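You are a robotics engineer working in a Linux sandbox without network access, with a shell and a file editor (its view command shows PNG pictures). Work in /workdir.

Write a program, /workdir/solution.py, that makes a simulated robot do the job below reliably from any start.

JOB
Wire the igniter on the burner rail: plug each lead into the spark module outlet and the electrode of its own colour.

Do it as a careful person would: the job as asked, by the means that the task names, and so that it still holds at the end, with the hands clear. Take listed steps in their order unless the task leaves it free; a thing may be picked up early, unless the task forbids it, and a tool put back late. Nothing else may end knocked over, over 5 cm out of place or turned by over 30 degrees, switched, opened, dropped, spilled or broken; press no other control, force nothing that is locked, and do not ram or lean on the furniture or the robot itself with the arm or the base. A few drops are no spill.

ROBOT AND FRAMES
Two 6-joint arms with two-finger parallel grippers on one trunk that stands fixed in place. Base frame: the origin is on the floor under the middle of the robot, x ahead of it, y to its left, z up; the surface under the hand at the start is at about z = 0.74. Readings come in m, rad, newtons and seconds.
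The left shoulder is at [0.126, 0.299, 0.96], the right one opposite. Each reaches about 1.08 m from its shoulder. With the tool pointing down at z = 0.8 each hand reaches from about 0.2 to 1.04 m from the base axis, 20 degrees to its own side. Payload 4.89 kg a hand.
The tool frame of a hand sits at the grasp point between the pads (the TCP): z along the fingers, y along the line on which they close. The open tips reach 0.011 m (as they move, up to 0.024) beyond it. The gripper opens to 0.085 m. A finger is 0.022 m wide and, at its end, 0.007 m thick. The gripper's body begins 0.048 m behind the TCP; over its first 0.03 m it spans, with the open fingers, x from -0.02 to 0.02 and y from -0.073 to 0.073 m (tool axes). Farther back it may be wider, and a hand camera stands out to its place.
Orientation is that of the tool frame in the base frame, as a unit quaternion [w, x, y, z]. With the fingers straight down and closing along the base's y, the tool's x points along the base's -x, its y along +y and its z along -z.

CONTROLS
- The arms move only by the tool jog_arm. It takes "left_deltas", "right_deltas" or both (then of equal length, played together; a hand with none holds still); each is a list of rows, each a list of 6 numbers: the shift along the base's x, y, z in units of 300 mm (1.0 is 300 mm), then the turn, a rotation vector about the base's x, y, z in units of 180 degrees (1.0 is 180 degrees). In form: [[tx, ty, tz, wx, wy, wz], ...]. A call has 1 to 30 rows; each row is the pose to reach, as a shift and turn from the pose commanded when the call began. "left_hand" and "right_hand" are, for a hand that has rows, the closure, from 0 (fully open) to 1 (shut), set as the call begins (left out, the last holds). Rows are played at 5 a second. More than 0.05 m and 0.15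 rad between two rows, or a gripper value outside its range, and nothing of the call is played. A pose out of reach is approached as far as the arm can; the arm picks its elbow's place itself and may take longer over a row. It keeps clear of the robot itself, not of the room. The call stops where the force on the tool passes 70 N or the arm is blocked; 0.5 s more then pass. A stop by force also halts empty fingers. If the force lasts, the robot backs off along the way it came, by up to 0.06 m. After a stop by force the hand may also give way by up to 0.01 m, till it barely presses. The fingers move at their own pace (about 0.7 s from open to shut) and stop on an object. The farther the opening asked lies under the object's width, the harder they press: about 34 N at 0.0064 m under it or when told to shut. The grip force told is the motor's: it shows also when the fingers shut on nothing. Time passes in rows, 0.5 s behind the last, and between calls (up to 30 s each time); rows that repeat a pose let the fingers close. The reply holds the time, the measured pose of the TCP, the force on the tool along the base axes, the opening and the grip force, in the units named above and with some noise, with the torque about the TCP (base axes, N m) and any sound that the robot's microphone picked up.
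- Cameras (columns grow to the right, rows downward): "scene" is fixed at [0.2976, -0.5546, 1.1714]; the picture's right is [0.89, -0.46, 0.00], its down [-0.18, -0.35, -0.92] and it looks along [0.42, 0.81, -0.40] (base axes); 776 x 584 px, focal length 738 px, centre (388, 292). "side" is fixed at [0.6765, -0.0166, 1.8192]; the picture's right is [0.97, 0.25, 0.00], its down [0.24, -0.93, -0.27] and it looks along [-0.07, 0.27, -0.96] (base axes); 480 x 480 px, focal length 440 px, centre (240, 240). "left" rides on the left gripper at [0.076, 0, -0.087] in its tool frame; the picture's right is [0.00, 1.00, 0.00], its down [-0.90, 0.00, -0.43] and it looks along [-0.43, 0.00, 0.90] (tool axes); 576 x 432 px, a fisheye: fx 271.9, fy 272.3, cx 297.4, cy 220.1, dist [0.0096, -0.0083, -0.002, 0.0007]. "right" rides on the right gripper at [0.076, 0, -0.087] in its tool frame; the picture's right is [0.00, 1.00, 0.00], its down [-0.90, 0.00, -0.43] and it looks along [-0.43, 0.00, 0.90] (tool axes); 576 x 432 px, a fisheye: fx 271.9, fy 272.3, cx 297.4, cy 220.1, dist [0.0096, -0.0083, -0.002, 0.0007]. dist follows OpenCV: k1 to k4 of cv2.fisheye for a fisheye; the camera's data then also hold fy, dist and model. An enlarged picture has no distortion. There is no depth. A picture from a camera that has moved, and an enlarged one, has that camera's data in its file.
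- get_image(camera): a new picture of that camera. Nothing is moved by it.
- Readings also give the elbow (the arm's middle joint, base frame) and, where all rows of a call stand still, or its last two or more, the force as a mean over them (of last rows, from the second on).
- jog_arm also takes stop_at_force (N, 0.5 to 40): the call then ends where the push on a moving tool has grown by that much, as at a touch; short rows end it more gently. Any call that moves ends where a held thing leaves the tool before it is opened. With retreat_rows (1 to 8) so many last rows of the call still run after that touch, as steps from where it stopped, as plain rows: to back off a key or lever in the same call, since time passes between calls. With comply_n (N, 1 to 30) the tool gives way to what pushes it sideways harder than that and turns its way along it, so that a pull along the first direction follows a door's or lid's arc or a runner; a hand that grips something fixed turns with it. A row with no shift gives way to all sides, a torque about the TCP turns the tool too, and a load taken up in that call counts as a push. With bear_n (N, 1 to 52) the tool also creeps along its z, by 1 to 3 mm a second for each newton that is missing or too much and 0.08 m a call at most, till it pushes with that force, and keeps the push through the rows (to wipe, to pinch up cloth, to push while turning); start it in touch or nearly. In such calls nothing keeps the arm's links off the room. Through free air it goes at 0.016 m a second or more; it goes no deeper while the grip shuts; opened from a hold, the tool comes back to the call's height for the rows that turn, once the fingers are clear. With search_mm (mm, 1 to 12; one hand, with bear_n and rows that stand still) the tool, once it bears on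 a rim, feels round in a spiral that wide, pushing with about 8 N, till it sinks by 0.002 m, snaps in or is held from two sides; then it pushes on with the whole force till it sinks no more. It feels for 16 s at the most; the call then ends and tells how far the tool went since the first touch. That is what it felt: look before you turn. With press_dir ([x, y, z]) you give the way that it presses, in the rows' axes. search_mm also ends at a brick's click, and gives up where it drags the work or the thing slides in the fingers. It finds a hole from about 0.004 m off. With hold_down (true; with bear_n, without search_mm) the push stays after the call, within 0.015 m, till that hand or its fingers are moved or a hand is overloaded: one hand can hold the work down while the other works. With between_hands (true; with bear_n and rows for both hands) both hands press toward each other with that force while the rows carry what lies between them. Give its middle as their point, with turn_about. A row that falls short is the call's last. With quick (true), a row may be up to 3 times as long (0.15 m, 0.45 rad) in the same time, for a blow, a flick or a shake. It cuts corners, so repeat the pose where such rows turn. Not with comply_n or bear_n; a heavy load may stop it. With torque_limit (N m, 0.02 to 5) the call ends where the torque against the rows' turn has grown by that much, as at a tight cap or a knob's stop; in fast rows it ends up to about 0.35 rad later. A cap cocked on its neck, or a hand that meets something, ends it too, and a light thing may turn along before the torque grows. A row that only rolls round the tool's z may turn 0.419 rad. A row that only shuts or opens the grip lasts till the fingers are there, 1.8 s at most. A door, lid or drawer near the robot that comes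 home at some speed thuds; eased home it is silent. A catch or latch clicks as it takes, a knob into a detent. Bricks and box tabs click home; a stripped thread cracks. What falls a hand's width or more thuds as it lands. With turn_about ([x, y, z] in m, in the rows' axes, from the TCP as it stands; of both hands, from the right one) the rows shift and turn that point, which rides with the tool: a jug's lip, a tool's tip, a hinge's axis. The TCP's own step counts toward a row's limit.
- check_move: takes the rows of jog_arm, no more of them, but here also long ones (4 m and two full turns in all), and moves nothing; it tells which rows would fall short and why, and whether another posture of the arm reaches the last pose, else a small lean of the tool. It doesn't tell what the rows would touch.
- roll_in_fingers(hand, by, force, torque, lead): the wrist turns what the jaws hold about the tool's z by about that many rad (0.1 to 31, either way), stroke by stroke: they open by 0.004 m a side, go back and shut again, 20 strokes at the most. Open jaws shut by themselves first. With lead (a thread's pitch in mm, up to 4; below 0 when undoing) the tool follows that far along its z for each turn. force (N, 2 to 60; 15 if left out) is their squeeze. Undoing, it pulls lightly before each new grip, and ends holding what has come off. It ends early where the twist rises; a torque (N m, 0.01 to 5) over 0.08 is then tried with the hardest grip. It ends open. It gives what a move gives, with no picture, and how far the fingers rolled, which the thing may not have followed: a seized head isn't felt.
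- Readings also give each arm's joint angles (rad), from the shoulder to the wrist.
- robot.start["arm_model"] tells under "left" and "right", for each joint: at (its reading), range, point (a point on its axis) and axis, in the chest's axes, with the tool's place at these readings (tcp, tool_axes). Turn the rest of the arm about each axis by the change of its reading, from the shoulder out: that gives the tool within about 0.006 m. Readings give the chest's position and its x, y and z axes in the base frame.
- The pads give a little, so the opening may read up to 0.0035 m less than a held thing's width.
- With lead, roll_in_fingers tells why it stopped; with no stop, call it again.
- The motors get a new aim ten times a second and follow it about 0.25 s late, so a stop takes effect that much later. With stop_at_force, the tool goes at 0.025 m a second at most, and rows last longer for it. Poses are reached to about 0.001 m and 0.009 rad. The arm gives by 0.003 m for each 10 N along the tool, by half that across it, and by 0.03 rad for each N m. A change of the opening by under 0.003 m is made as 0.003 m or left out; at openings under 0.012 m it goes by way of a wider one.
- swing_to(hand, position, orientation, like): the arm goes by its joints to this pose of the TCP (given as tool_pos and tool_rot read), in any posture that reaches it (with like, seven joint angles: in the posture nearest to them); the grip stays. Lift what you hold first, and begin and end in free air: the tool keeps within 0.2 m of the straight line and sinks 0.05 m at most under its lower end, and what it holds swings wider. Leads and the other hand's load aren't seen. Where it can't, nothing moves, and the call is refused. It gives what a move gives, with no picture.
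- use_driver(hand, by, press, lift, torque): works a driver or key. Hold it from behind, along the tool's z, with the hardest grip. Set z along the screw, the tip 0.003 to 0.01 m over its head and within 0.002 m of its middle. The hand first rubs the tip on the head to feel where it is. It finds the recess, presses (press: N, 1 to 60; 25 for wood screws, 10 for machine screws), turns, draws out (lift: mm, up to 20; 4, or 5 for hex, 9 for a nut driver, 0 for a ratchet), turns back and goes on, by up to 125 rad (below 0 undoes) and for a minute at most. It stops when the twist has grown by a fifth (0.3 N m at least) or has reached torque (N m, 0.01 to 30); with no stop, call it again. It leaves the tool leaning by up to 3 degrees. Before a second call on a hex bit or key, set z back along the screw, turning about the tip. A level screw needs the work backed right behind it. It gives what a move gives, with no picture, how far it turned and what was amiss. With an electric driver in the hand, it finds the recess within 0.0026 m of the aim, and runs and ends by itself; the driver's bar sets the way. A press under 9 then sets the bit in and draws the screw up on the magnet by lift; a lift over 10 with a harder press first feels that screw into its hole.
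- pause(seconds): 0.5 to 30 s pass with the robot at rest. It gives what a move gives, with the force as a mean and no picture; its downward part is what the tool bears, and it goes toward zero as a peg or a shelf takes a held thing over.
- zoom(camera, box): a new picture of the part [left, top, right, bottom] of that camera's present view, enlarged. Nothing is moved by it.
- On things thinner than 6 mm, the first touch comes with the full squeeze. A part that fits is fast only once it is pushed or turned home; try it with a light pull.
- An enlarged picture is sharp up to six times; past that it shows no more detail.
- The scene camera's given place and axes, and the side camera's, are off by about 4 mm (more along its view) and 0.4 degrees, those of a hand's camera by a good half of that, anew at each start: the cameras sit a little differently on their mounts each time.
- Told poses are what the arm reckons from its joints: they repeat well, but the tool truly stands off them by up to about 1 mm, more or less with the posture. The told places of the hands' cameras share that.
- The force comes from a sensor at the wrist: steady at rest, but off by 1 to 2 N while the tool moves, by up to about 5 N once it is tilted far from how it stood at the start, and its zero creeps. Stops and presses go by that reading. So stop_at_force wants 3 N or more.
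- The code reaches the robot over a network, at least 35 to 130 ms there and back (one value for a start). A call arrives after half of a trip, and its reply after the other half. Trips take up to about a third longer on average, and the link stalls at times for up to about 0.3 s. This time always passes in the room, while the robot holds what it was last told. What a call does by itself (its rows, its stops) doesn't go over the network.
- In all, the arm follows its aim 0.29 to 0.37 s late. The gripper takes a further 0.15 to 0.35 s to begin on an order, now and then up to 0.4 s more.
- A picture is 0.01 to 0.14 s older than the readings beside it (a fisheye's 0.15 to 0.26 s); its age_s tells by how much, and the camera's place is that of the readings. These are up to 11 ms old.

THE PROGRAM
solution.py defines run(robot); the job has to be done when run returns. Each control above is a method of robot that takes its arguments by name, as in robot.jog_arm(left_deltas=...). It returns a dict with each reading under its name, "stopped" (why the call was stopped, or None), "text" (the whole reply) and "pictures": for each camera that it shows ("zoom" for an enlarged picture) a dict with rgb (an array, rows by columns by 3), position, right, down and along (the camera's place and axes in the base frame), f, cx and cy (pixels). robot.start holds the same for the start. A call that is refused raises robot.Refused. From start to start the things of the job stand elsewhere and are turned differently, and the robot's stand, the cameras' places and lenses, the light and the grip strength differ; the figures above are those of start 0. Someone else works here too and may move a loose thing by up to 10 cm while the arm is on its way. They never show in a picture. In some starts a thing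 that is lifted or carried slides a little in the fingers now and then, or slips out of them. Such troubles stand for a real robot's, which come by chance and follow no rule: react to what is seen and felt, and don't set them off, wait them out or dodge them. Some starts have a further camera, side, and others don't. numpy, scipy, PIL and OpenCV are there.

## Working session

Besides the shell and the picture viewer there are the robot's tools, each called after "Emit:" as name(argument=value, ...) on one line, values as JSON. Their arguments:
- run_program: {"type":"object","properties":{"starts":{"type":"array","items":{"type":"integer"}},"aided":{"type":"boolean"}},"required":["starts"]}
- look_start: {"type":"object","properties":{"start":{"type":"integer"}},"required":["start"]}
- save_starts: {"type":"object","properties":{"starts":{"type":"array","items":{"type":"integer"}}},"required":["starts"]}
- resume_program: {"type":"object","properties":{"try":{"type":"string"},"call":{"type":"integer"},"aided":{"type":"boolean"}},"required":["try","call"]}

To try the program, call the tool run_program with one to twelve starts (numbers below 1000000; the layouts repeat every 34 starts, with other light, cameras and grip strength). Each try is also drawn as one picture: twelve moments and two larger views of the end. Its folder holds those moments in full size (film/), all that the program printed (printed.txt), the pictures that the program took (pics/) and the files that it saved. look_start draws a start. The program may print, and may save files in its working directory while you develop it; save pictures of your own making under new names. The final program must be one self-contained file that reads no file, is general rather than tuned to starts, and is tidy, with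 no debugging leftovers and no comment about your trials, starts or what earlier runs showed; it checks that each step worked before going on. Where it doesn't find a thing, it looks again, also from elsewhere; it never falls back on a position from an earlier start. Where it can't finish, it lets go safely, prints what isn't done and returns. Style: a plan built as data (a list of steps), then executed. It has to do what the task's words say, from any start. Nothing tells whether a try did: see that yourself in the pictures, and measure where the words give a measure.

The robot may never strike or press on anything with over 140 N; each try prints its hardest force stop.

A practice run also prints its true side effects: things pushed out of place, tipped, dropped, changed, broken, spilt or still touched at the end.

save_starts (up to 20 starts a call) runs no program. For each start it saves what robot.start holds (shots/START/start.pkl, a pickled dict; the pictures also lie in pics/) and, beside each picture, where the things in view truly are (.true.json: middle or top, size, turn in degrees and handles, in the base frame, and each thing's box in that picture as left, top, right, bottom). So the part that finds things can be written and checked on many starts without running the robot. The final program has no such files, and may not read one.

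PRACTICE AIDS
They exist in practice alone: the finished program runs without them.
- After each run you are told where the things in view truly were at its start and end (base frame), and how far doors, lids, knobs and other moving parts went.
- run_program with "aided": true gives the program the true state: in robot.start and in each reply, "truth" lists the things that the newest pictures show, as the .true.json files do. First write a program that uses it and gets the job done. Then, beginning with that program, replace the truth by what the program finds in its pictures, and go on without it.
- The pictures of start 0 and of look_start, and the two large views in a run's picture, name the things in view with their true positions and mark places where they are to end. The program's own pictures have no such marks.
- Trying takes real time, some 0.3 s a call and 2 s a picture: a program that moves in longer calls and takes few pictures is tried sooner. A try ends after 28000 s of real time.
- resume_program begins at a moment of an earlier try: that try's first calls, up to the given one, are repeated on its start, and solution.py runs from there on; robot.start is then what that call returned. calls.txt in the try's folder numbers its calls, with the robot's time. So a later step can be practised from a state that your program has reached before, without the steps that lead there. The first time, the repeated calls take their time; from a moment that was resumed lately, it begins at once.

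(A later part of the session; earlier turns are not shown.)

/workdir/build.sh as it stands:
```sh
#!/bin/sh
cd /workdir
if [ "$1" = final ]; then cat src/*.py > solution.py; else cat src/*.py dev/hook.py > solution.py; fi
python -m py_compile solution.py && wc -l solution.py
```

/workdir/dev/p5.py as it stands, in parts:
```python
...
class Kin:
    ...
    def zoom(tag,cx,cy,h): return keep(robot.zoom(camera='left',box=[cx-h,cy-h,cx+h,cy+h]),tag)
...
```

Emit:
run_program(starts=[306,307,308,309,310,311,312,313,314,315,316,317], aided=false)

```text
start 306: the program ran to its end; ended at 476 s after 236 calls; force stops 0; side effects: none; picture: runs/019_start306/film.png
truly, at the start (base frame, m): yellow igniter lead middle [0.817, 0.678, 0.746]; yellow plug middle [0.716, 0.719, 0.75], turned -100.0 degrees; yellow plug middle [0.708, 0.672, 0.75], turned -100.0 degrees; blue igniter lead middle [0.798, 0.564, 0.746]; blue plug middle [0.697, 0.605, 0.75], turned -100.0 degrees; blue plug middle [0.689, 0.558, 0.75], turned -100.0 degrees; red igniter lead middle [0.701, 0.002, 0.746]; red plug middle [0.594, 0.026, 0.75], turned -90.0 degrees; red plug middle [0.594, -0.022, 0.75], turned -90.0 degrees; green igniter lead middle [0.701, -0.114, 0.746]; green plug middle [0.594, -0.09, 0.75], turned -90.0 degrees; green plug middle [0.594, -0.138, 0.75], turned -90.0 degrees; second lead tray middle [0.668, -0.056, 0.747], turned -90.0 degrees; burner rail middle [0.726, 0.288, 0.766], turned -80.0 degrees
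truly, at the end (base frame, m): yellow igniter lead middle [0.755, 0.26, 0.816]; yellow plug middle [0.726, 0.327, 0.803], turned -106.0 degrees; yellow plug middle [0.671, 0.226, 0.803], turned -71.0 degrees; blue igniter lead middle [0.717, 0.178, 0.806]; blue plug middle [0.753, 0.177, 0.803], turned -123.0 degrees; blue plug middle [0.664, 0.26, 0.803], turned -89.0 degrees; red igniter lead middle [0.735, 0.329, 0.84]; red plug middle [0.659, 0.293, 0.803], turned -78.0 degrees; red plug middle [0.712, 0.402, 0.803], turned -40.0 degrees; green igniter lead middle [0.745, 0.324, 0.853]; green plug middle [0.652, 0.327, 0.803], turned -87.0 degrees; green plug middle [0.739, 0.252, 0.803], turned -56.0 degrees; burner rail middle [0.726, 0.288, 0.766], turned -80.0 degrees
All four leads are plugged in at both ends.

start 307: the program ran to its end; ended at 487 s after 234 calls; force stops 0; side effects: none; picture: runs/019_start307/film.png
truly, at the start (base frame, m): yellow igniter lead middle [0.715, 0.794, 0.746]; yellow plug middle [0.61, 0.821, 0.75], turned -92.0 degrees; yellow plug middle [0.608, 0.773, 0.75], turned -92.0 degrees; blue igniter lead middle [0.711, 0.678, 0.746]; blue plug middle [0.606, 0.705, 0.75], turned -92.0 degrees; blue plug middle [0.604, 0.657, 0.75], turned -92.0 degrees; red igniter lead middle [0.779, 0.088, 0.746]; red plug middle [0.681, 0.136, 0.75], turned -104.0 degrees; red plug middle [0.67, 0.089, 0.75], turned -104.0 degrees; green igniter lead middle [0.751, -0.025, 0.746]; green plug middle [0.654, 0.023, 0.75], turned -104.0 degrees; green plug middle [0.642, -0.024, 0.75], turned -104.0 degrees; burner rail middle [0.67, 0.389, 0.766], turned -97.0 degrees; first lead tray middle [0.681, 0.737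, 0.747], turned -92.0 degrees; second lead tray middle [0.733, 0.039, 0.747], turned -104.0 degrees
truly, at the end (base frame, m): yellow igniter lead middle [0.695, 0.356, 0.828]; yellow plug middle [0.682, 0.426, 0.803], turned -128.0 degrees; yellow plug middle [0.6, 0.346, 0.803], turned -105.0 degrees; blue igniter lead middle [0.676, 0.345, 0.813]; blue plug middle [0.664, 0.275, 0.803], turned -137.0 degrees; blue plug middle [0.603, 0.38, 0.803], turned -99.0 degrees; red igniter lead middle [0.694, 0.429, 0.837]; red plug middle [0.608, 0.414, 0.803], turned -95.0 degrees; red plug middle [0.69, 0.502, 0.803], turned -102.0 degrees; green igniter lead middle [0.698, 0.417, 0.863]; green plug middle [0.611, 0.447, 0.803], turned -105.0 degrees; green plug middle [0.673, 0.351, 0.803], turned -108.0 degrees; burner rail middle [0.67, 0.389, 0.766], turned -97.0 degrees
All four leads are plugged in at both ends.

start 308: the program ran to its end; ended at 547 s after 257 calls; force stops 0; side effects: none; picture: runs/019_start308/film.png
truly, at the start (base frame, m): yellow igniter lead middle [0.8, 0.795, 0.746]; yellow plug middle [0.692, 0.777, 0.75], turned -68.0 degrees; yellow plug middle [0.71, 0.732, 0.75], turned -68.0 degrees; blue igniter lead middle [0.843, 0.687, 0.746]; blue plug middle [0.736, 0.669, 0.75], turned -68.0 degrees; blue plug middle [0.754, 0.625, 0.75], turned -68.0 degrees; red igniter lead middle [0.771, 0.104, 0.746]; red plug middle [0.663, 0.115, 0.75], turned -84.0 degrees; red plug middle [0.668, 0.068, 0.75], turned -84.0 degrees; green igniter lead middle [0.784, -0.012, 0.746]; green plug middle [0.676, 0.0, 0.75], turned -84.0 degrees; green plug middle [0.681, -0.048, 0.75], turned -84.0 degrees;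 second lead tray middle [0.745, 0.042, 0.747], turned -84.0 degrees; burner rail middle [0.687, 0.377, 0.766], turned -91.0 degrees
truly, at the end (base frame, m): yellow igniter lead middle [0.715, 0.338, 0.836]; yellow plug middle [0.695, 0.415, 0.803], turned -106.0 degrees; yellow plug middle [0.621, 0.327, 0.803], turned -96.0 degrees; blue igniter lead middle [0.7, 0.332, 0.817]; blue plug middle [0.692, 0.263, 0.803], turned -128.0 degrees; blue plug middle [0.622, 0.361, 0.803], turned -91.0 degrees; red igniter lead middle [0.703, 0.421, 0.847]; red plug middle [0.622, 0.395, 0.803], turned -85.0 degrees; red plug middle [0.696, 0.491, 0.803], turned -98.0 degrees; green igniter lead middle [0.705, 0.412, 0.873]; green plug middle [0.623, 0.429, 0.803], turned -92.0 degrees; green plug middle [0.693, 0.339, 0.803], turned -37.0 degrees; burner rail middle [0.687, 0.377, 0.766], turned -91.0 degrees
All four leads are plugged in at both ends.

start 309: the program ran to its end; ended at 560 s after 266 calls; force stops 0; side effects: none; picture: runs/019_start309/film.png
truly, at the start (base frame, m): yellow igniter lead middle [0.823, 0.778, 0.746]; yellow plug middle [0.727, 0.83, 0.75], turned -106.0 degrees; yellow plug middle [0.714, 0.784, 0.75], turned -106.0 degrees; blue igniter lead middle [0.79, 0.667, 0.746]; blue plug middle [0.695, 0.719, 0.75], turned -106.0 degrees; blue plug middle [0.682, 0.673, 0.75], turned -106.0 degrees; red igniter lead middle [0.852, 0.106, 0.746]; red plug middle [0.758, 0.161, 0.75], turned -108.0 degrees; red plug middle [0.744, 0.116, 0.75], turned -108.0 degrees; green igniter lead middle [0.817, -0.004, 0.746]; green plug middle [0.723, 0.051, 0.75], turned -108.0 degrees; green plug middle [0.708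, 0.005, 0.75], turned -108.0 degrees; second lead tray middle [0.804, 0.061, 0.747], turned -108.0 degrees
truly, at the end (base frame, m): yellow igniter lead middle [0.738, 0.372, 0.818]; yellow plug middle [0.719, 0.434, 0.803], turned -98.0 degrees; yellow plug middle [0.648, 0.345, 0.803], turned -92.0 degrees; blue igniter lead middle [0.705, 0.311, 0.809]; blue plug middle [0.721, 0.282, 0.803], turned -116.0 degrees; blue plug middle [0.648, 0.379, 0.803], turned -88.0 degrees; red igniter lead middle [0.731, 0.443, 0.826]; red plug middle [0.648, 0.413, 0.803], turned -80.0 degrees; red plug middle [0.718, 0.51, 0.803], turned -77.0 degrees; green igniter lead middle [0.723, 0.447, 0.838]; green plug middle [0.647, 0.447, 0.803], turned -89.0 degrees; green plug middle [0.72, 0.358, 0.803], turned -135.0 degrees; burner rail middle [0.713, 0.396, 0.766], turned -89.0 degrees
All four leads are plugged in at both ends.

start 310: the program ran to its end; ended at 590 s after 273 calls; force stops 0; side effects: none; picture: runs/019_start310/film.png
truly, at the start (base frame, m): yellow igniter lead middle [0.803, 0.785, 0.746]; yellow plug middle [0.704, 0.832, 0.75], turned -103.0 degrees; yellow plug middle [0.694, 0.786, 0.75], turned -103.0 degrees; blue igniter lead middle [0.776, 0.672, 0.746]; blue plug middle [0.678, 0.719, 0.75], turned -103.0 degrees; blue plug middle [0.667, 0.673, 0.75], turned -103.0 degrees; red igniter lead middle [0.766, 0.087, 0.746]; red plug middle [0.677, 0.151, 0.75], turned -113.0 degrees; red plug middle [0.659, 0.107, 0.75], turned -113.0 degrees; green igniter lead middle [0.72, -0.019, 0.746]; green plug middle [0.632, 0.045, 0.75], turned -113.0 degrees; green plug middle [0.613, 0.0, 0.75], turned -113.0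 degrees; second lead tray middle [0.713, 0.047, 0.747], turned -113.0 degrees; burner rail middle [0.693, 0.404, 0.766], turned -92.0 degrees
truly, at the end (base frame, m): yellow igniter lead middle [0.719, 0.389, 0.82]; yellow plug middle [0.701, 0.441, 0.803], turned -124.0 degrees; yellow plug middle [0.626, 0.355, 0.803], turned -84.0 degrees; blue igniter lead middle [0.701, 0.324, 0.819]; blue plug middle [0.696, 0.29, 0.803], turned -100.0 degrees; blue plug middle [0.627, 0.389, 0.803], turned -103.0 degrees; red igniter lead middle [0.71, 0.454, 0.827]; red plug middle [0.629, 0.423, 0.803], turned -87.0 degrees; red plug middle [0.704, 0.517, 0.803], turned -79.0 degrees; green igniter lead middle [0.652, 0.374, 0.854]; green plug middle [0.63, 0.457, 0.803], turned -92.0 degrees; green plug middle [0.699, 0.365, 0.803], turned -98.0 degrees; burner rail middle [0.693, 0.404, 0.766], turned -92.0 degrees
All four leads are plugged in at both ends.

start 311: the program ran to its end; ended at 498 s after 232 calls; force stops 0; side effects: none; picture: runs/019_start311/film.png
truly, at the start (base frame, m): yellow igniter lead middle [0.743, 0.746, 0.746]; yellow plug middle [0.637, 0.772, 0.75], turned -91.0 degrees; yellow plug middle [0.636, 0.724, 0.75], turned -91.0 degrees; blue igniter lead middle [0.741, 0.63, 0.746]; blue plug middle [0.635, 0.656, 0.75], turned -91.0 degrees; blue plug middle [0.634, 0.608, 0.75], turned -91.0 degrees; red igniter lead middle [0.744, 0.123, 0.746]; red plug middle [0.638, 0.15, 0.75], turned -92.0 degrees; red plug middle [0.636, 0.102, 0.75], turned -92.0 degrees; green igniter lead middle [0.74, 0.007, 0.746]; green plug middle [0.634, 0.034, 0.75], turned -92.0 degrees; green plug middle [0.633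, -0.014, 0.75], turned -92.0 degrees; second lead tray middle [0.709, 0.066, 0.747], turned -92.0 degrees; burner rail middle [0.699, 0.376, 0.766], turned -91.0 degrees
truly, at the end (base frame, m): yellow igniter lead middle [0.722, 0.342, 0.822]; yellow plug middle [0.706, 0.414, 0.803], turned -134.0 degrees; yellow plug middle [0.632, 0.327, 0.803], turned -87.0 degrees; blue igniter lead middle [0.705, 0.305, 0.81]; blue plug middle [0.703, 0.262, 0.803], turned -142.0 degrees; blue plug middle [0.633, 0.361, 0.803], turned -85.0 degrees; red igniter lead middle [0.716, 0.417, 0.833]; red plug middle [0.634, 0.395, 0.803], turned -86.0 degrees; red plug middle [0.708, 0.49, 0.803], turned -62.0 degrees; green igniter lead middle [0.724, 0.404, 0.863]; green plug middle [0.635, 0.429, 0.803], turned -91.0 degrees; green plug middle [0.705, 0.338, 0.803], turned -121.0 degrees; burner rail middle [0.699, 0.376, 0.766], turned -91.0 degrees
All four leads are plugged in at both ends.

start 312: the program ran to its end; ended at 480 s after 236 calls; force stops 0; side effects: none; picture: runs/019_start312/film.png
truly, at the start (base frame, m): yellow igniter lead middle [0.84, 0.666, 0.746]; yellow plug middle [0.734, 0.688, 0.75], turned -89.0 degrees; yellow plug middle [0.734, 0.64, 0.75], turned -89.0 degrees; blue igniter lead middle [0.842, 0.55, 0.746]; blue plug middle [0.735, 0.572, 0.75], turned -89.0 degrees; blue plug middle [0.736, 0.524, 0.75], turned -89.0 degrees; red igniter lead middle [0.815, 0.028, 0.746]; red plug middle [0.708, 0.051, 0.75], turned -90.0 degrees; red plug middle [0.708, 0.004, 0.75], turned -90.0 degrees; green igniter lead middle [0.814, -0.089, 0.746]; green plug middle [0.708, -0.064, 0.75], turned -90.0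 degrees; green plug middle [0.708, -0.113, 0.75], turned -90.0 degrees; second lead tray middle [0.782, -0.031, 0.747], turned -90.0 degrees
truly, at the end (base frame, m): yellow igniter lead middle [0.774, 0.267, 0.819]; yellow plug middle [0.747, 0.333, 0.803], turned -74.0 degrees; yellow plug middle [0.685, 0.237, 0.803], turned -93.0 degrees; blue igniter lead middle [0.766, 0.202, 0.822]; blue plug middle [0.764, 0.182, 0.805], turned -96.0 degrees; blue plug middle [0.681, 0.271, 0.803], turned -83.0 degrees; red igniter lead middle [0.758, 0.338, 0.838]; red plug middle [0.678, 0.305, 0.803], turned -81.0 degrees; red plug middle [0.739, 0.409, 0.803], turned -57.0 degrees; green igniter lead middle [0.764, 0.329, 0.863]; green plug middle [0.674, 0.338, 0.803], turned -93.0 degrees; green plug middle [0.755, 0.257, 0.803], turned -76.0 degrees; burner rail middle [0.744, 0.295, 0.766], turned -84.0 degrees
All four leads are plugged in at both ends.

start 313: the program ran to its end; ended at 484 s after 239 calls; force stops 0; side effects: none; picture: runs/019_start313/film.png
truly, at the start (base frame, m): yellow igniter lead middle [0.791, 0.721, 0.746]; yellow plug middle [0.687, 0.756, 0.75], turned -96.0 degrees; yellow plug middle [0.682, 0.708, 0.75], turned -96.0 degrees; blue igniter lead middle [0.778, 0.605, 0.746]; blue plug middle [0.675, 0.64, 0.75], turned -96.0 degrees; blue plug middle [0.67, 0.593, 0.75], turned -96.0 degrees; red igniter lead middle [0.782, 0.083, 0.746]; red plug middle [0.675, 0.101, 0.75], turned -87.0 degrees; red plug middle [0.677, 0.054, 0.75], turned -87.0 degrees; green igniter lead middle [0.788, -0.033, 0.746]; green plug middle [0.68, -0.014, 0.75], turned -87.0 degrees; green plug middle [0.683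, -0.062, 0.75], turned -87.0 degrees; second lead tray middle [0.753, 0.023, 0.747], turned -87.0 degrees; burner rail middle [0.718, 0.342, 0.766], turned -80.0 degrees
truly, at the end (base frame, m): yellow igniter lead middle [0.747, 0.311, 0.825]; yellow plug middle [0.718, 0.381, 0.803], turned -96.0 degrees; yellow plug middle [0.663, 0.281, 0.803], turned -83.0 degrees; blue igniter lead middle [0.726, 0.239, 0.807]; blue plug middle [0.744, 0.231, 0.803], turned -107.0 degrees; blue plug middle [0.657, 0.315, 0.803], turned -81.0 degrees; red igniter lead middle [0.716, 0.412, 0.814]; red plug middle [0.651, 0.348, 0.803], turned -81.0 degrees; red plug middle [0.705, 0.456, 0.803], turned -25.0 degrees; green igniter lead middle [0.735, 0.376, 0.867]; green plug middle [0.645, 0.381, 0.803], turned -81.0 degrees; green plug middle [0.731, 0.306, 0.803], turned -76.0 degrees; burner rail middle [0.718, 0.342, 0.766], turned -80.0 degrees
All four leads are plugged in at both ends.

start 314: the program ran to its end; ended at 529 s after 252 calls; force stops 0; side effects: none; picture: runs/019_start314/film.png
truly, at the start (base frame, m): yellow igniter lead middle [0.786, 0.793, 0.746]; yellow plug middle [0.677, 0.795, 0.75], turned -78.0 degrees; yellow plug middle [0.687, 0.748, 0.75], turned -78.0 degrees; blue igniter lead middle [0.809, 0.679, 0.746]; blue plug middle [0.701, 0.681, 0.75], turned -78.0 degrees; blue plug middle [0.71, 0.634, 0.75], turned -78.0 degrees; red igniter lead middle [0.76, 0.101, 0.746]; red plug middle [0.653, 0.121, 0.75], turned -88.0 degrees; red plug middle [0.654, 0.073, 0.75], turned -88.0 degrees; green igniter lead middle [0.764, -0.015, 0.746]; green plug middle [0.657, 0.005, 0.75], turned -88.0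 degrees; green plug middle [0.658, -0.043, 0.75], turned -88.0 degrees; second lead tray middle [0.729, 0.042, 0.747], turned -88.0 degrees; burner rail middle [0.668, 0.384, 0.766], turned -84.0 degrees
truly, at the end (base frame, m): yellow igniter lead middle [0.696, 0.355, 0.817]; yellow plug middle [0.671, 0.423, 0.803], turned -94.0 degrees; yellow plug middle [0.608, 0.327, 0.803], turned -80.0 degrees; blue igniter lead middle [0.691, 0.315, 0.809]; blue plug middle [0.686, 0.271, 0.803], turned -71.0 degrees; blue plug middle [0.605, 0.361, 0.803], turned -92.0 degrees; red igniter lead middle [0.681, 0.427, 0.838]; red plug middle [0.602, 0.395, 0.803], turned -80.0 degrees; red plug middle [0.664, 0.498, 0.803], turned -41.0 degrees; green igniter lead middle [0.689, 0.417, 0.863]; green plug middle [0.598, 0.428, 0.803], turned -90.0 degrees; green plug middle [0.679, 0.347, 0.803], turned -75.0 degrees; burner rail middle [0.668, 0.384, 0.766], turned -84.0 degrees
All four leads are plugged in at both ends.

start 315: the program ran to its end; ended at 538 s after 265 calls; force stops 0; side effects: none; picture: runs/019_start315/film.png
truly, at the start (base frame, m): yellow igniter lead middle [0.827, 0.731, 0.746]; yellow plug middle [0.719, 0.749, 0.75], turned -87.0 degrees; yellow plug middle [0.722, 0.701, 0.75], turned -87.0 degrees; blue igniter lead middle [0.833, 0.616, 0.746]; blue plug middle [0.726, 0.633, 0.75], turned -87.0 degrees; blue plug middle [0.729, 0.585, 0.75], turned -87.0 degrees; red igniter lead middle [0.81, 0.084, 0.746]; red plug middle [0.701, 0.087, 0.75], turned -79.0 degrees; red plug middle [0.71, 0.04, 0.75], turned -79.0 degrees; green igniter lead middle [0.832, -0.03, 0.746]; green plug middle [0.723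, -0.027, 0.75], turned -79.0 degrees; green plug middle [0.732, -0.074, 0.75], turned -79.0 degrees; burner rail middle [0.702, 0.347, 0.766], turned -83.0 degrees
truly, at the end (base frame, m): yellow igniter lead middle [0.73, 0.318, 0.815]; yellow plug middle [0.704, 0.385, 0.803], turned -108.0 degrees; yellow plug middle [0.643, 0.288, 0.803], turned -87.0 degrees; blue igniter lead middle [0.682, 0.237, 0.805]; blue plug middle [0.722, 0.234, 0.803], turned -111.0 degrees; blue plug middle [0.639, 0.322, 0.803], turned -94.0 degrees; red igniter lead middle [0.714, 0.39, 0.832]; red plug middle [0.635, 0.356, 0.803], turned -85.0 degrees; red plug middle [0.695, 0.461, 0.803], turned -72.0 degrees; green igniter lead middle [0.727, 0.376, 0.834]; green plug middle [0.631, 0.39, 0.803], turned -83.0 degrees; green plug middle [0.713, 0.31, 0.803], turned -105.0 degrees; burner rail middle [0.702, 0.347, 0.766], turned -83.0 degrees
All four leads are plugged in at both ends.

start 316: the program ran to its end; ended at 476 s after 234 calls; force stops 0; side effects: none; picture: runs/019_start316/film.png
truly, at the start (base frame, m): yellow igniter lead middle [0.749, 0.796, 0.746]; yellow plug middle [0.647, 0.832, 0.75], turned -97.0 degrees; yellow plug middle [0.641, 0.785, 0.75], turned -97.0 degrees; blue igniter lead middle [0.735, 0.681, 0.746]; blue plug middle [0.632, 0.717, 0.75], turned -97.0 degrees; blue plug middle [0.626, 0.67, 0.75], turned -97.0 degrees; red igniter lead middle [0.747, 0.119, 0.746]; red plug middle [0.644, 0.154, 0.75], turned -96.0 degrees; red plug middle [0.639, 0.107, 0.75], turned -97.0 degrees; green igniter lead middle [0.734, 0.003, 0.746]; green plug middle [0.631, 0.039, 0.75], turned -96.0 degrees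; green plug middle [0.625, -0.009, 0.75], turned -97.0 degrees; first lead tray middle [0.71, 0.742, 0.747], turned -97.0 degrees; burner rail middle [0.75, 0.384, 0.766], turned -87.0 degrees
truly, at the end (base frame, m): yellow igniter lead middle [0.777, 0.349, 0.831]; yellow plug middle [0.755, 0.422, 0.803], turned -134.0 degrees; yellow plug middle [0.687, 0.33, 0.803], turned -87.0 degrees; blue igniter lead middle [0.765, 0.313, 0.809]; blue plug middle [0.762, 0.27, 0.803], turned -133.0 degrees; blue plug middle [0.686, 0.364, 0.803], turned -86.0 degrees; red igniter lead middle [0.761, 0.436, 0.825]; red plug middle [0.684, 0.398, 0.803], turned -83.0 degrees; red plug middle [0.752, 0.498, 0.803], turned -40.0 degrees; green igniter lead middle [0.774, 0.417, 0.859]; green plug middle [0.683, 0.432, 0.803], turned -85.0 degrees; green plug middle [0.759, 0.346, 0.803], turned -75.0 degrees; burner rail middle [0.75, 0.384, 0.766], turned -87.0 degrees
All four leads are plugged in at both ends.

start 317: the program ran to its end; ended at 461 s after 233 calls; force stops 0; side effects: none; picture: runs/019_start317/film.png
truly, at the start (base frame, m): yellow igniter lead middle [0.742, 0.81, 0.746]; yellow plug middle [0.633, 0.808, 0.75], turned -77.0 degrees; yellow plug middle [0.644, 0.762, 0.75], turned -77.0 degrees; blue igniter lead middle [0.768, 0.697, 0.746]; blue plug middle [0.659, 0.695, 0.75], turned -77.0 degrees; blue plug middle [0.67, 0.649, 0.75], turned -77.0 degrees; red igniter lead middle [0.771, 0.129, 0.746]; red plug middle [0.662, 0.128, 0.75], turned -77.0 degrees; red plug middle [0.673, 0.081, 0.75], turned -77.0 degrees; green igniter lead middle [0.797, 0.015, 0.746]; green plug middle [0.688, 0.015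, 0.75], turned -77.0 degrees; green plug middle [0.699, -0.032, 0.75], turned -77.0 degrees; burner rail middle [0.683, 0.396, 0.766], turned -95.0 degrees; second lead tray middle [0.753, 0.065, 0.747], turned -77.0 degrees
truly, at the end (base frame, m): yellow igniter lead middle [0.707, 0.364, 0.821]; yellow plug middle [0.693, 0.434, 0.803], turned -130.0 degrees; yellow plug middle [0.613, 0.351, 0.803], turned -104.0 degrees; blue igniter lead middle [0.683, 0.336, 0.809]; blue plug middle [0.679, 0.282, 0.803], turned -152.0 degrees; blue plug middle [0.616, 0.385, 0.803], turned -94.0 degrees; red igniter lead middle [0.704, 0.437, 0.834]; red plug middle [0.619, 0.419, 0.803], turned -104.0 degrees; red plug middle [0.7, 0.509, 0.803], turned -88.0 degrees; green igniter lead middle [0.712, 0.426, 0.856]; green plug middle [0.622, 0.453, 0.803], turned -86.0 degrees; green plug middle [0.686, 0.358, 0.803], turned -89.0 degrees; burner rail middle [0.683, 0.396, 0.766], turned -95.0 degrees
All four leads are plugged in at both ends.
```

```bash
cd /workdir/runs/019_start312 && ls | head -20 && ls pics | wc -l && cat printed.txt && head -c 1500 calls.txt && grep -c snap calls.txt; ls film
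```

```text
calls.txt
film
film.png
pics
printed.txt
solution.py
128
All four leads are plugged in at both ends.
1 3.4 s jog_arm
2 8.1 s jog_arm
3 8.1 s get_image
4 10.7 s jog_arm
5 10.8 s get_image
6 13.7 s jog_arm
7 13.8 s zoom
8 17.3 s jog_arm
9 17.3 s zoom
10 20.9 s jog_arm
11 20.9 s zoom
12 24.5 s jog_arm
13 24.5 s zoom
14 28.2 s jog_arm
15 28.3 s get_image
16 32.8 s jog_arm
17 32.9 s get_image
18 35.0 s jog_arm
19 35.1 s get_image
20 35.5 s zoom
21 37.8 s jog_arm
22 37.8 s zoom
23 40.6 s jog_arm
24 42.3 s jog_arm
25 42.3 s zoom
26 43.6 s jog_arm
27 46.3 s jog_arm
28 47.6 s jog_arm
29 48.5 s jog_arm
30 50.8 s jog_arm
31 52.8 s jog_arm
32 54.9 s jog_arm
33 56.9 s jog_arm
34 58.0 s jog_arm
35 66.7 s jog_arm
36 66.7 s zoom
37 66.8 s zoom
38 67.9 s jog_arm
39 70.8 s jog_arm
40 76.0 s jog_arm
41 77.2 s jog_arm
42 81.9 s jog_arm
43 83.9 s jog_arm
44 86.8 s jog_arm
45 86.9 s get_image
46 87.3 s zoom
47 91.0 s jog_arm
48 91.0 s zoom
49 93.3 s jog_arm
50 94.8 s jog_arm
51 94.8 s zoom
52 96.1 s jog_arm
53 98.8 s jog_arm
54 100.3 s jog_arm
55 101.2 s jog_arm
56 103.6 s jog_arm
57 105.4 s jog_arm
58 107.2 s jog_arm
59 109.1 s jog_arm
60 110.9 s jog_arm
61 121.4 s jog_arm
62 121.4 s zoom
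63 121.5 s zoom
64 122.5 s jog_arm
65 125.5 s jog_arm
66 129.4 s jog_arm
67 132.3 s jog_arm
68 134.3 s jog_arm
69 139.0 s jog_arm
70 141.3 s jog_arm
71 144.7 s jog_arm
72 144.7 s get_image
73 145.2 s zoom
74 147.6 s jog_arm
75 147.6 s zoom
76 149.9 s jog_arm
77 151.5 s jog_arm
78 151.5 s zoom
79 152.7 s jog_arm
80 155.5 s jog_arm
81 157.0 s jog_arm
82 157.9 s jog_arm
83 160.3 s jog_arm
84 162.7 s jog_arm
85 1650
00_0s.png
01_28s.png
02_46s.png
03_76s.png
04_99s.png
05_139s.png
06_165s.png
07_214s.png
08_269s.png
09_341s.png
10_406s.png
11_480s.png
```

View /workdir/runs/019_start312/film.png

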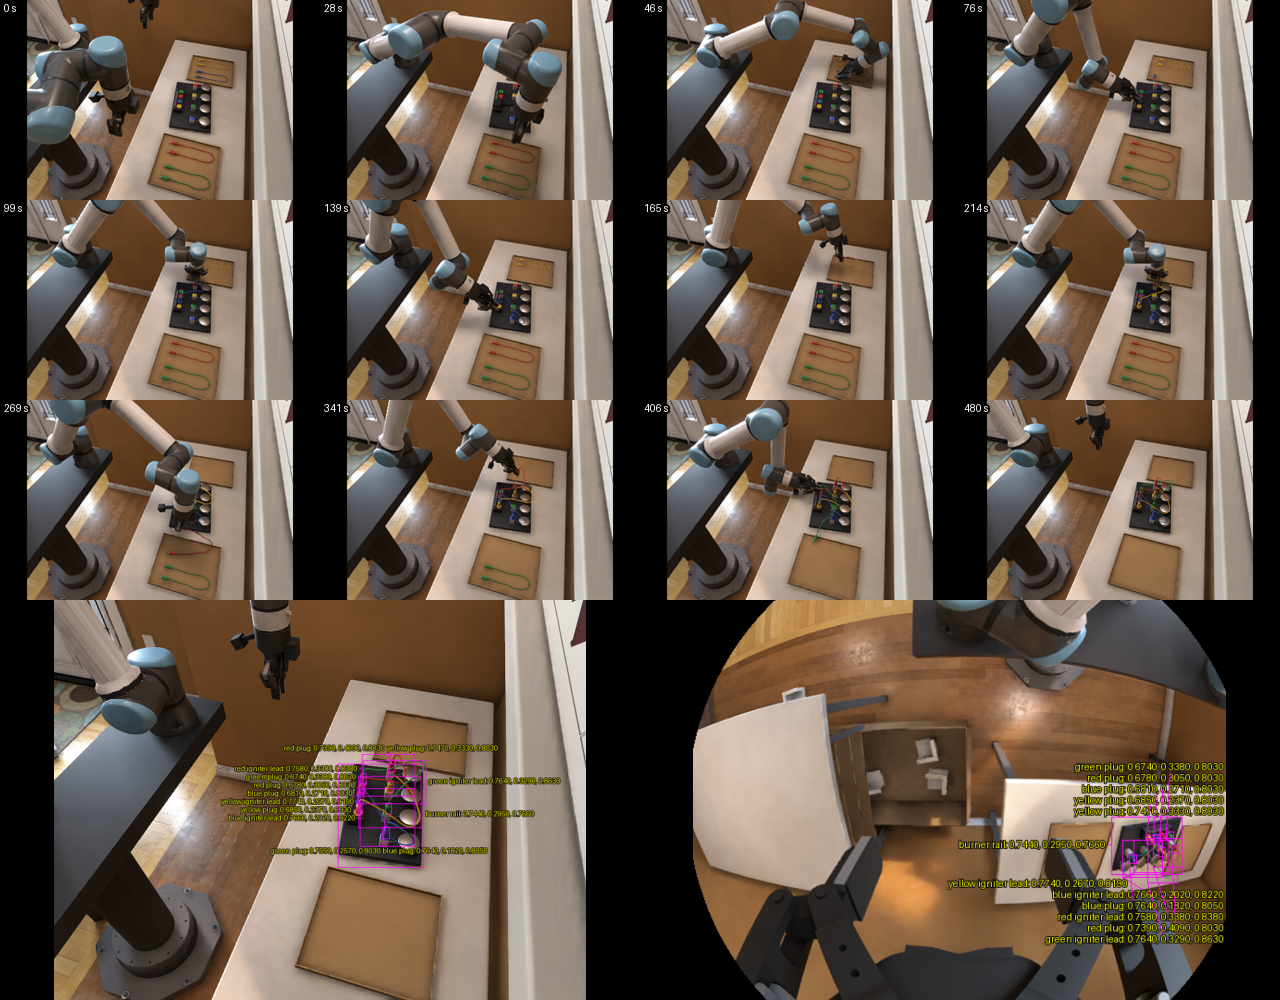

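```bash
cd /workdir/runs/019_start312 && ls pics | grep png | tr '\n' ' '; sed -n 55,72p calls.txt; tail -20 calls.txt; python - <<'E'
from PIL import Image
import glob
f=sorted(glob.glob('pics/*zoom.png'))[-3:]
ims=[Image.open(x) for x in f]; print([i.size for i in ims])
W=sum(i.width for i in ims); m=Image.new('RGB',(W,max(i.height for i in ims))); x=0
for i in ims: m.paste(i,(x,0)); x+=i.width
m.save('/workdir/m1.png')
E
```

```text
000_left.png 000_right.png 000_scene.png 000_side.png 004_left.png 006_left.png 009_zoom.png 011_zoom.png 014_zoom.png 016_zoom.png 019_left.png 021_left.png 024_left.png 025_zoom.png 027_zoom.png 031_zoom.png 046_zoom.png 047_zoom.png 057_left.png 059_zoom.png 061_zoom.png 065_zoom.png 079_zoom.png 080_zoom.png 091_left.png 092_zoom.png 095_zoom.png 098_zoom.png 112_zoom.png 113_zoom.png 123_left.png 124_zoom.png 126_zoom.png 129_zoom.png 143_zoom.png 144_zoom.png 153_left.png 154_zoom.png 157_zoom.png 160_zoom.png 172_zoom.png 173_zoom.png 183_left.png 184_zoom.png 186_zoom.png 189_zoom.png 202_zoom.png 203_zoom.png 212_left.png 213_zoom.png 215_zoom.png 218_zoom.png 230_zoom.png 231_zoom.png 240_left.png 241_zoom.png 243_zoom.png 246_zoom.png 258_zoom.png 259_zoom.png 268_left.png 270_zoom.png 272_zoom.png 275_zoom.png 55 101.2 s jog_arm
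56 103.6 s jog_arm
57 105.4 s jog_arm
58 107.2 s jog_arm
59 109.1 s jog_arm
60 110.9 s jog_arm
61 121.4 s jog_arm
62 121.4 s zoom
63 121.5 s zoom
64 122.5 s jog_arm
65 125.5 s jog_arm
66 129.4 s jog_arm
67 132.3 s jog_arm
68 134.3 s jog_arm
69 139.0 s jog_arm
70 141.3 s jog_arm
71 144.7 s jog_arm
72 144.7 s get_image
217 440.0 s jog_arm
218 441.4 s jog_arm
219 447.5 s jog_arm
220 447.6 s zoom
221 447.6 s zoom
222 448.6 s jog_arm
223 451.6 s jog_arm
224 457.1 s jog_arm
225 458.8 s jog_arm
226 463.5 s jog_arm
227 464.9 s jog_arm
228 467.4 s jog_arm
229 467.4 s get_image
230 471.1 s jog_arm
231 471.1 s zoom
232 474.5 s jog_arm
233 474.6 s zoom
234 476.9 s jog_arm
235 476.9 s zoom
236 479.5 s jog_arm
[(576, 576), (576, 576), (576, 576)]
```

View /workdir/m1.png

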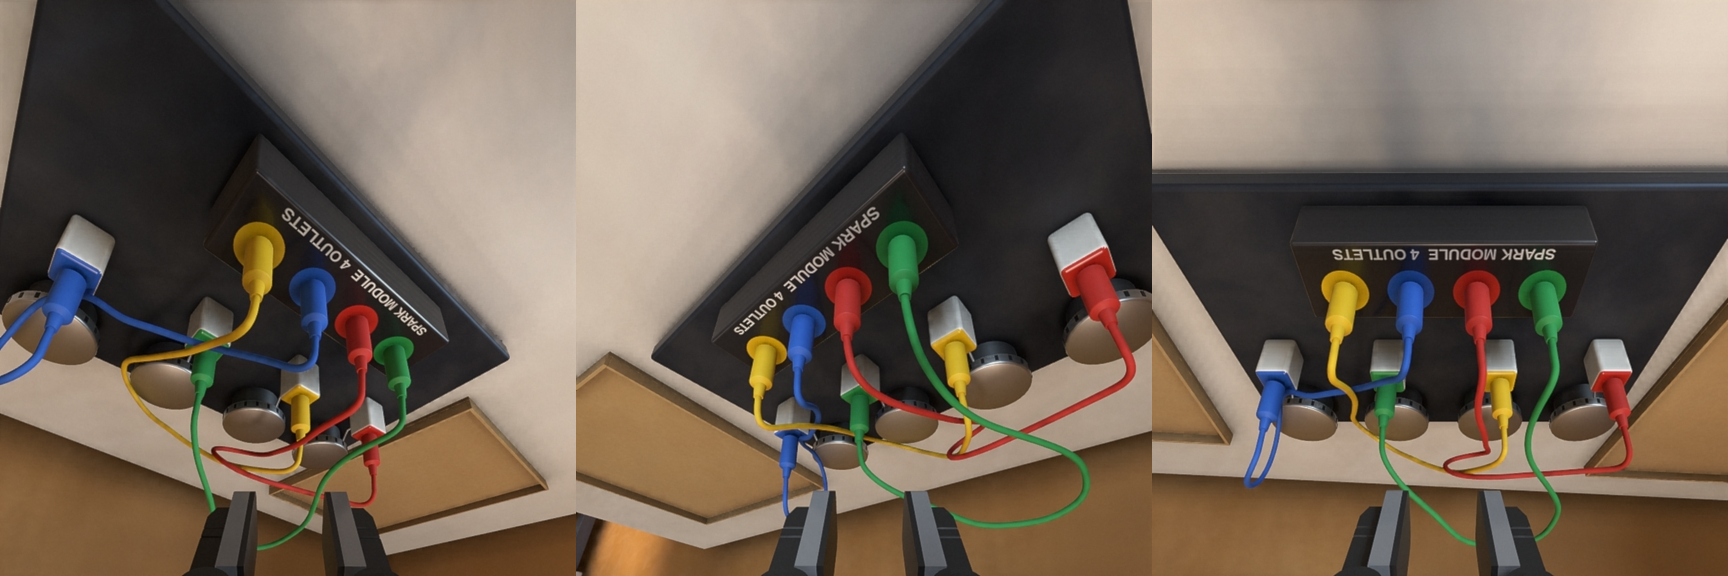

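```bash
cd /workdir && sed -i "s/^_CAP=1800; _DEV=.*/_CAP=1800; _DEV={}/" dev/hook.py && ./build.sh && python - <<'E'
from PIL import Image
import glob
f=sorted(glob.glob('runs/019_start312/pics/*zoom.png'))
f=[x for x in f if x.split('/')[-1][:3] in ('079','080','112','143','173','203','231','258')]
ims=[Image.open(x).resize((432,432)) for x in f]
m=Image.new('RGB',(432*4,432*2))
for k,i in enumerate(ims): m.paste(i,(432*(k%4),432*(k//4)))
m.save('m1.png')
E
```

```text
1393 solution.py
```

Emit:
run_program(starts=[312], aided=true)

```text
start 312: the program ran to its end; ended at 471 s after 235 calls; force stops 0; side effects: none; picture: runs/020_start312/film.png
truly, at the start (base frame, m): yellow igniter lead middle [0.84, 0.666, 0.746]; yellow plug middle [0.734, 0.688, 0.75], turned -89.0 degrees; yellow plug middle [0.734, 0.64, 0.75], turned -89.0 degrees; blue igniter lead middle [0.842, 0.55, 0.746]; blue plug middle [0.735, 0.572, 0.75], turned -89.0 degrees; blue plug middle [0.736, 0.524, 0.75], turned -89.0 degrees; red igniter lead middle [0.815, 0.028, 0.746]; red plug middle [0.708, 0.051, 0.75], turned -90.0 degrees; red plug middle [0.708, 0.004, 0.75], turned -90.0 degrees; green igniter lead middle [0.814, -0.089, 0.746]; green plug middle [0.708, -0.064, 0.75], turned -90.0 degrees; green plug middle [0.708, -0.113, 0.75], turned -90.0 degrees; second lead tray middle [0.782, -0.031, 0.747], turned -90.0 degrees
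truly, at the end (base frame, m): yellow igniter lead middle [0.773, 0.267, 0.818]; yellow plug middle [0.747, 0.333, 0.803], turned -79.0 degrees; yellow plug middle [0.685, 0.237, 0.803], turned -86.0 degrees; blue igniter lead middle [0.743, 0.192, 0.808]; blue plug middle [0.764, 0.182, 0.803], turned -96.0 degrees; blue plug middle [0.681, 0.271, 0.803], turned -88.0 degrees; red igniter lead middle [0.757, 0.338, 0.838]; red plug middle [0.678, 0.305, 0.803], turned -79.0 degrees; red plug middle [0.739, 0.409, 0.803], turned -49.0 degrees; green igniter lead middle [0.762, 0.328, 0.87]; green plug middle [0.674, 0.338, 0.803], turned -75.0 degrees; green plug middle [0.755, 0.258, 0.803], turned -74.0 degrees; burner rail middle [0.744, 0.295, 0.766], turned -84.0 degrees
All four leads are plugged in at both ends.
```

```bash
cd /workdir && cat > solution.py <<'E'
import numpy as np
def run(robot):
    s=robot.start
    print('TEXT', [l for l in s.get('text','').split('\n') if not l.startswith(('right_','chest','left_joint','left_elbow'))])
    r=robot.get_image(camera='scene')
    t=r['truth']; t=t['things'] if isinstance(t,dict) else t
    for x in t:
        if x['name']=='blue plug': print({k:v for k,v in x.items() if k!='box'})
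E
```

```text
(no output)
```

Emit:
resume_program(try="019_start312", call=66, aided=true)

```text
start 312: the program ran to its end; ended at 129 s after 1 calls; force stops 0; side effects: ig blue lead a is still touched; picture: runs/021_start312/film.png
truly, at the start (base frame, m): yellow igniter lead middle [0.84, 0.666, 0.746]; yellow plug middle [0.734, 0.688, 0.75], turned -89.0 degrees; yellow plug middle [0.734, 0.64, 0.75], turned -89.0 degrees; blue igniter lead middle [0.842, 0.55, 0.746]; blue plug middle [0.735, 0.572, 0.75], turned -89.0 degrees; blue plug middle [0.736, 0.524, 0.75], turned -89.0 degrees; red igniter lead middle [0.815, 0.028, 0.746]; red plug middle [0.708, 0.051, 0.75], turned -90.0 degrees; red plug middle [0.708, 0.004, 0.75], turned -90.0 degrees; green igniter lead middle [0.814, -0.089, 0.746]; green plug middle [0.708, -0.064, 0.75], turned -90.0 degrees; green plug middle [0.708, -0.113, 0.75], turned -90.0 degrees; second lead tray middle [0.782, -0.031, 0.747], turned -90.0 degrees
truly, at the end (base frame, m): yellow igniter lead middle [0.841, 0.666, 0.746]; yellow plug middle [0.734, 0.688, 0.75], turned -89.0 degrees; yellow plug middle [0.734, 0.64, 0.75], turned -89.0 degrees; blue igniter lead middle [0.762, 0.2, 0.826]; blue plug middle [0.763, 0.182, 0.806], turned -96.0 degrees; blue plug middle [0.682, 0.271, 0.803], turned -82.0 degrees; red igniter lead middle [0.815, 0.028, 0.746]; red plug middle [0.708, 0.051, 0.75], turned -90.0 degrees; red plug middle [0.708, 0.004, 0.75], turned -90.0 degrees; green igniter lead middle [0.814, -0.089, 0.746]; green plug middle [0.708, -0.064, 0.75], turned -90.0 degrees; green plug middle [0.708, -0.113, 0.75], turned -90.0 degrees; burner rail middle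 [0.744, 0.295, 0.766], turned -84.0 degrees; second lead tray middle [0.782, -0.031, 0.747], turned -90.0 degrees; first lead tray middle [0.809, 0.607, 0.747], turned -89.0 degrees
TEXT ['clock: 129.4', 'left_tool_pos: [0.7454, 0.1803, 0.8223]', 'left_tool_rot: [0.408, -0.048, 0.912, 0.019]', 'left_ft_force: [-1.9, -0.4, 5.0]', 'left_mean force: [-1.91, -0.81, 9.07]', 'left_torque: [-0.04, 0.26, -0.02]', 'left_finger_gap: 0.0127', 'left_grasp_force: 38.6', "left joints allow a turn about the tool's z of: [3.142, -2.793]", 'the left tool went since the first touch: [-0.0012, 0.0001, -0.0075]', 'stopped in row 11 (left hand): it sank and bears again, or is held from two sides; the commanded pose is now the measured one']
{'name': 'blue plug', 'centre': [0.763, 0.182, 0.806], 'size': [0.013, 0.013, 0.05], 'yaw': -96.0, 'tilt': 2, 'foot_top_z': [0.781, 0.831]}
{'name': 'blue plug', 'centre': [0.682, 0.271, 0.803], 'size': [0.013, 0.013, 0.05], 'yaw': -82.0, 'tilt': 0, 'foot_top_z': [0.778, 0.828]}
```

Emit:
resume_program(try="019_start312", call=67, aided=true)

```text
start 312: the program ran to its end; ended at 132 s after 1 calls; force stops 0; side effects: ig blue lead a is still touched; picture: runs/022_start312/film.png
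truly, at the start (base frame, m): yellow igniter lead middle [0.84, 0.666, 0.746]; yellow plug middle [0.734, 0.688, 0.75], turned -89.0 degrees; yellow plug middle [0.734, 0.64, 0.75], turned -89.0 degrees; blue igniter lead middle [0.842, 0.55, 0.746]; blue plug middle [0.735, 0.572, 0.75], turned -89.0 degrees; blue plug middle [0.736, 0.524, 0.75], turned -89.0 degrees; red igniter lead middle [0.815, 0.028, 0.746]; red plug middle [0.708, 0.051, 0.75], turned -90.0 degrees; red plug middle [0.708, 0.004, 0.75], turned -90.0 degrees; green igniter lead middle [0.814, -0.089, 0.746]; green plug middle [0.708, -0.064, 0.75], turned -90.0 degrees; green plug middle [0.708, -0.113, 0.75], turned -90.0 degrees; second lead tray middle [0.782, -0.031, 0.747], turned -90.0 degrees
truly, at the end (base frame, m): yellow igniter lead middle [0.841, 0.666, 0.746]; yellow plug middle [0.734, 0.688, 0.75], turned -89.0 degrees; yellow plug middle [0.734, 0.64, 0.75], turned -89.0 degrees; blue igniter lead middle [0.761, 0.2, 0.827]; blue plug middle [0.762, 0.182, 0.805], turned -96.0 degrees; blue plug middle [0.682, 0.271, 0.803], turned -82.0 degrees; red igniter lead middle [0.815, 0.028, 0.746]; red plug middle [0.708, 0.051, 0.75], turned -90.0 degrees; red plug middle [0.708, 0.004, 0.75], turned -90.0 degrees; green igniter lead middle [0.814, -0.089, 0.746]; green plug middle [0.708, -0.064, 0.75], turned -90.0 degrees; green plug middle [0.708, -0.113, 0.75], turned -90.0 degrees; burner rail middle [0.744, 0.295, 0.766], turned -84.0 degrees; second lead tray middle [0.782, -0.031, 0.747], turned -90.0 degrees; first lead tray middle [0.809, 0.607, 0.747], turned -89.0 degrees
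TEXT ['clock: 132.3', 'left_tool_pos: [0.7445, 0.1802, 0.8205]', 'left_tool_rot: [0.421, -0.049, 0.905, 0.019]', 'left_ft_force: [-5.7, 0.3, 32.4]', 'left_mean force: [-5.42, 0.07, 28.59]', 'left_torque: [0.11, -0.26, 0.04]', 'left_finger_gap: 0.0127', 'left_grasp_force: 38.6', "left joints allow a turn about the tool's z of: [3.142, -2.793]", 'heard: snap']
{'name': 'blue plug', 'centre': [0.762, 0.182, 0.805], 'size': [0.013, 0.013, 0.05], 'yaw': -96.0, 'tilt': 4, 'foot_top_z': [0.779, 0.83]}
{'name': 'blue plug', 'centre': [0.682, 0.271, 0.803], 'size': [0.013, 0.013, 0.05], 'yaw': -82.0, 'tilt': 0, 'foot_top_z': [0.778, 0.828]}
```

Emit:
resume_program(try="019_start312", call=69, aided=true)

```text
start 312: the program ran to its end; ended at 139 s after 1 calls; force stops 0; side effects: none; picture: runs/023_start312/film.png
truly, at the start (base frame, m): yellow igniter lead middle [0.84, 0.666, 0.746]; yellow plug middle [0.734, 0.688, 0.75], turned -89.0 degrees; yellow plug middle [0.734, 0.64, 0.75], turned -89.0 degrees; blue igniter lead middle [0.842, 0.55, 0.746]; blue plug middle [0.735, 0.572, 0.75], turned -89.0 degrees; blue plug middle [0.736, 0.524, 0.75], turned -89.0 degrees; red igniter lead middle [0.815, 0.028, 0.746]; red plug middle [0.708, 0.051, 0.75], turned -90.0 degrees; red plug middle [0.708, 0.004, 0.75], turned -90.0 degrees; green igniter lead middle [0.814, -0.089, 0.746]; green plug middle [0.708, -0.064, 0.75], turned -90.0 degrees; green plug middle [0.708, -0.113, 0.75], turned -90.0 degrees; second lead tray middle [0.782, -0.031, 0.747], turned -90.0 degrees
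truly, at the end (base frame, m): yellow igniter lead middle [0.841, 0.666, 0.746]; yellow plug middle [0.734, 0.688, 0.75], turned -89.0 degrees; yellow plug middle [0.734, 0.64, 0.75], turned -89.0 degrees; blue igniter lead middle [0.762, 0.199, 0.827]; blue plug middle [0.763, 0.182, 0.805], turned -96.0 degrees; blue plug middle [0.682, 0.271, 0.803], turned -82.0 degrees; red igniter lead middle [0.815, 0.028, 0.746]; red plug middle [0.708, 0.051, 0.75], turned -90.0 degrees; red plug middle [0.708, 0.004, 0.75], turned -90.0 degrees; green igniter lead middle [0.814, -0.089, 0.746]; green plug middle [0.708, -0.064, 0.75], turned -90.0 degrees; green plug middle [0.708, -0.113, 0.75], turned -90.0 degrees; burner rail middle [0.744, 0.295, 0.766], turned -84.0 degrees; second lead tray middle [0.782, -0.031, 0.747], turned -90.0 degrees
TEXT ['clock: 139.0', 'left_tool_pos: [0.6695, 0.1721, 0.8691]', 'left_tool_rot: [0.41, -0.049, 0.91, 0.021]', 'left_ft_force: [-0.2, -0.2, 0.9]', 'left_torque: [-0.05, 0.07, -0.02]', 'left_finger_gap: 0.0216', 'left_grasp_force: 0.1', "left joints allow a turn about the tool's z of: [3.316, -2.793]"]
{'name': 'blue plug', 'centre': [0.763, 0.182, 0.805], 'size': [0.013, 0.013, 0.05], 'yaw': -96.0, 'tilt': 2, 'foot_top_z': [0.78, 0.83]}
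{'name': 'blue plug', 'centre': [0.682, 0.271, 0.803], 'size': [0.013, 0.013, 0.05], 'yaw': -82.0, 'tilt': 0, 'foot_top_z': [0.778, 0.828]}
```

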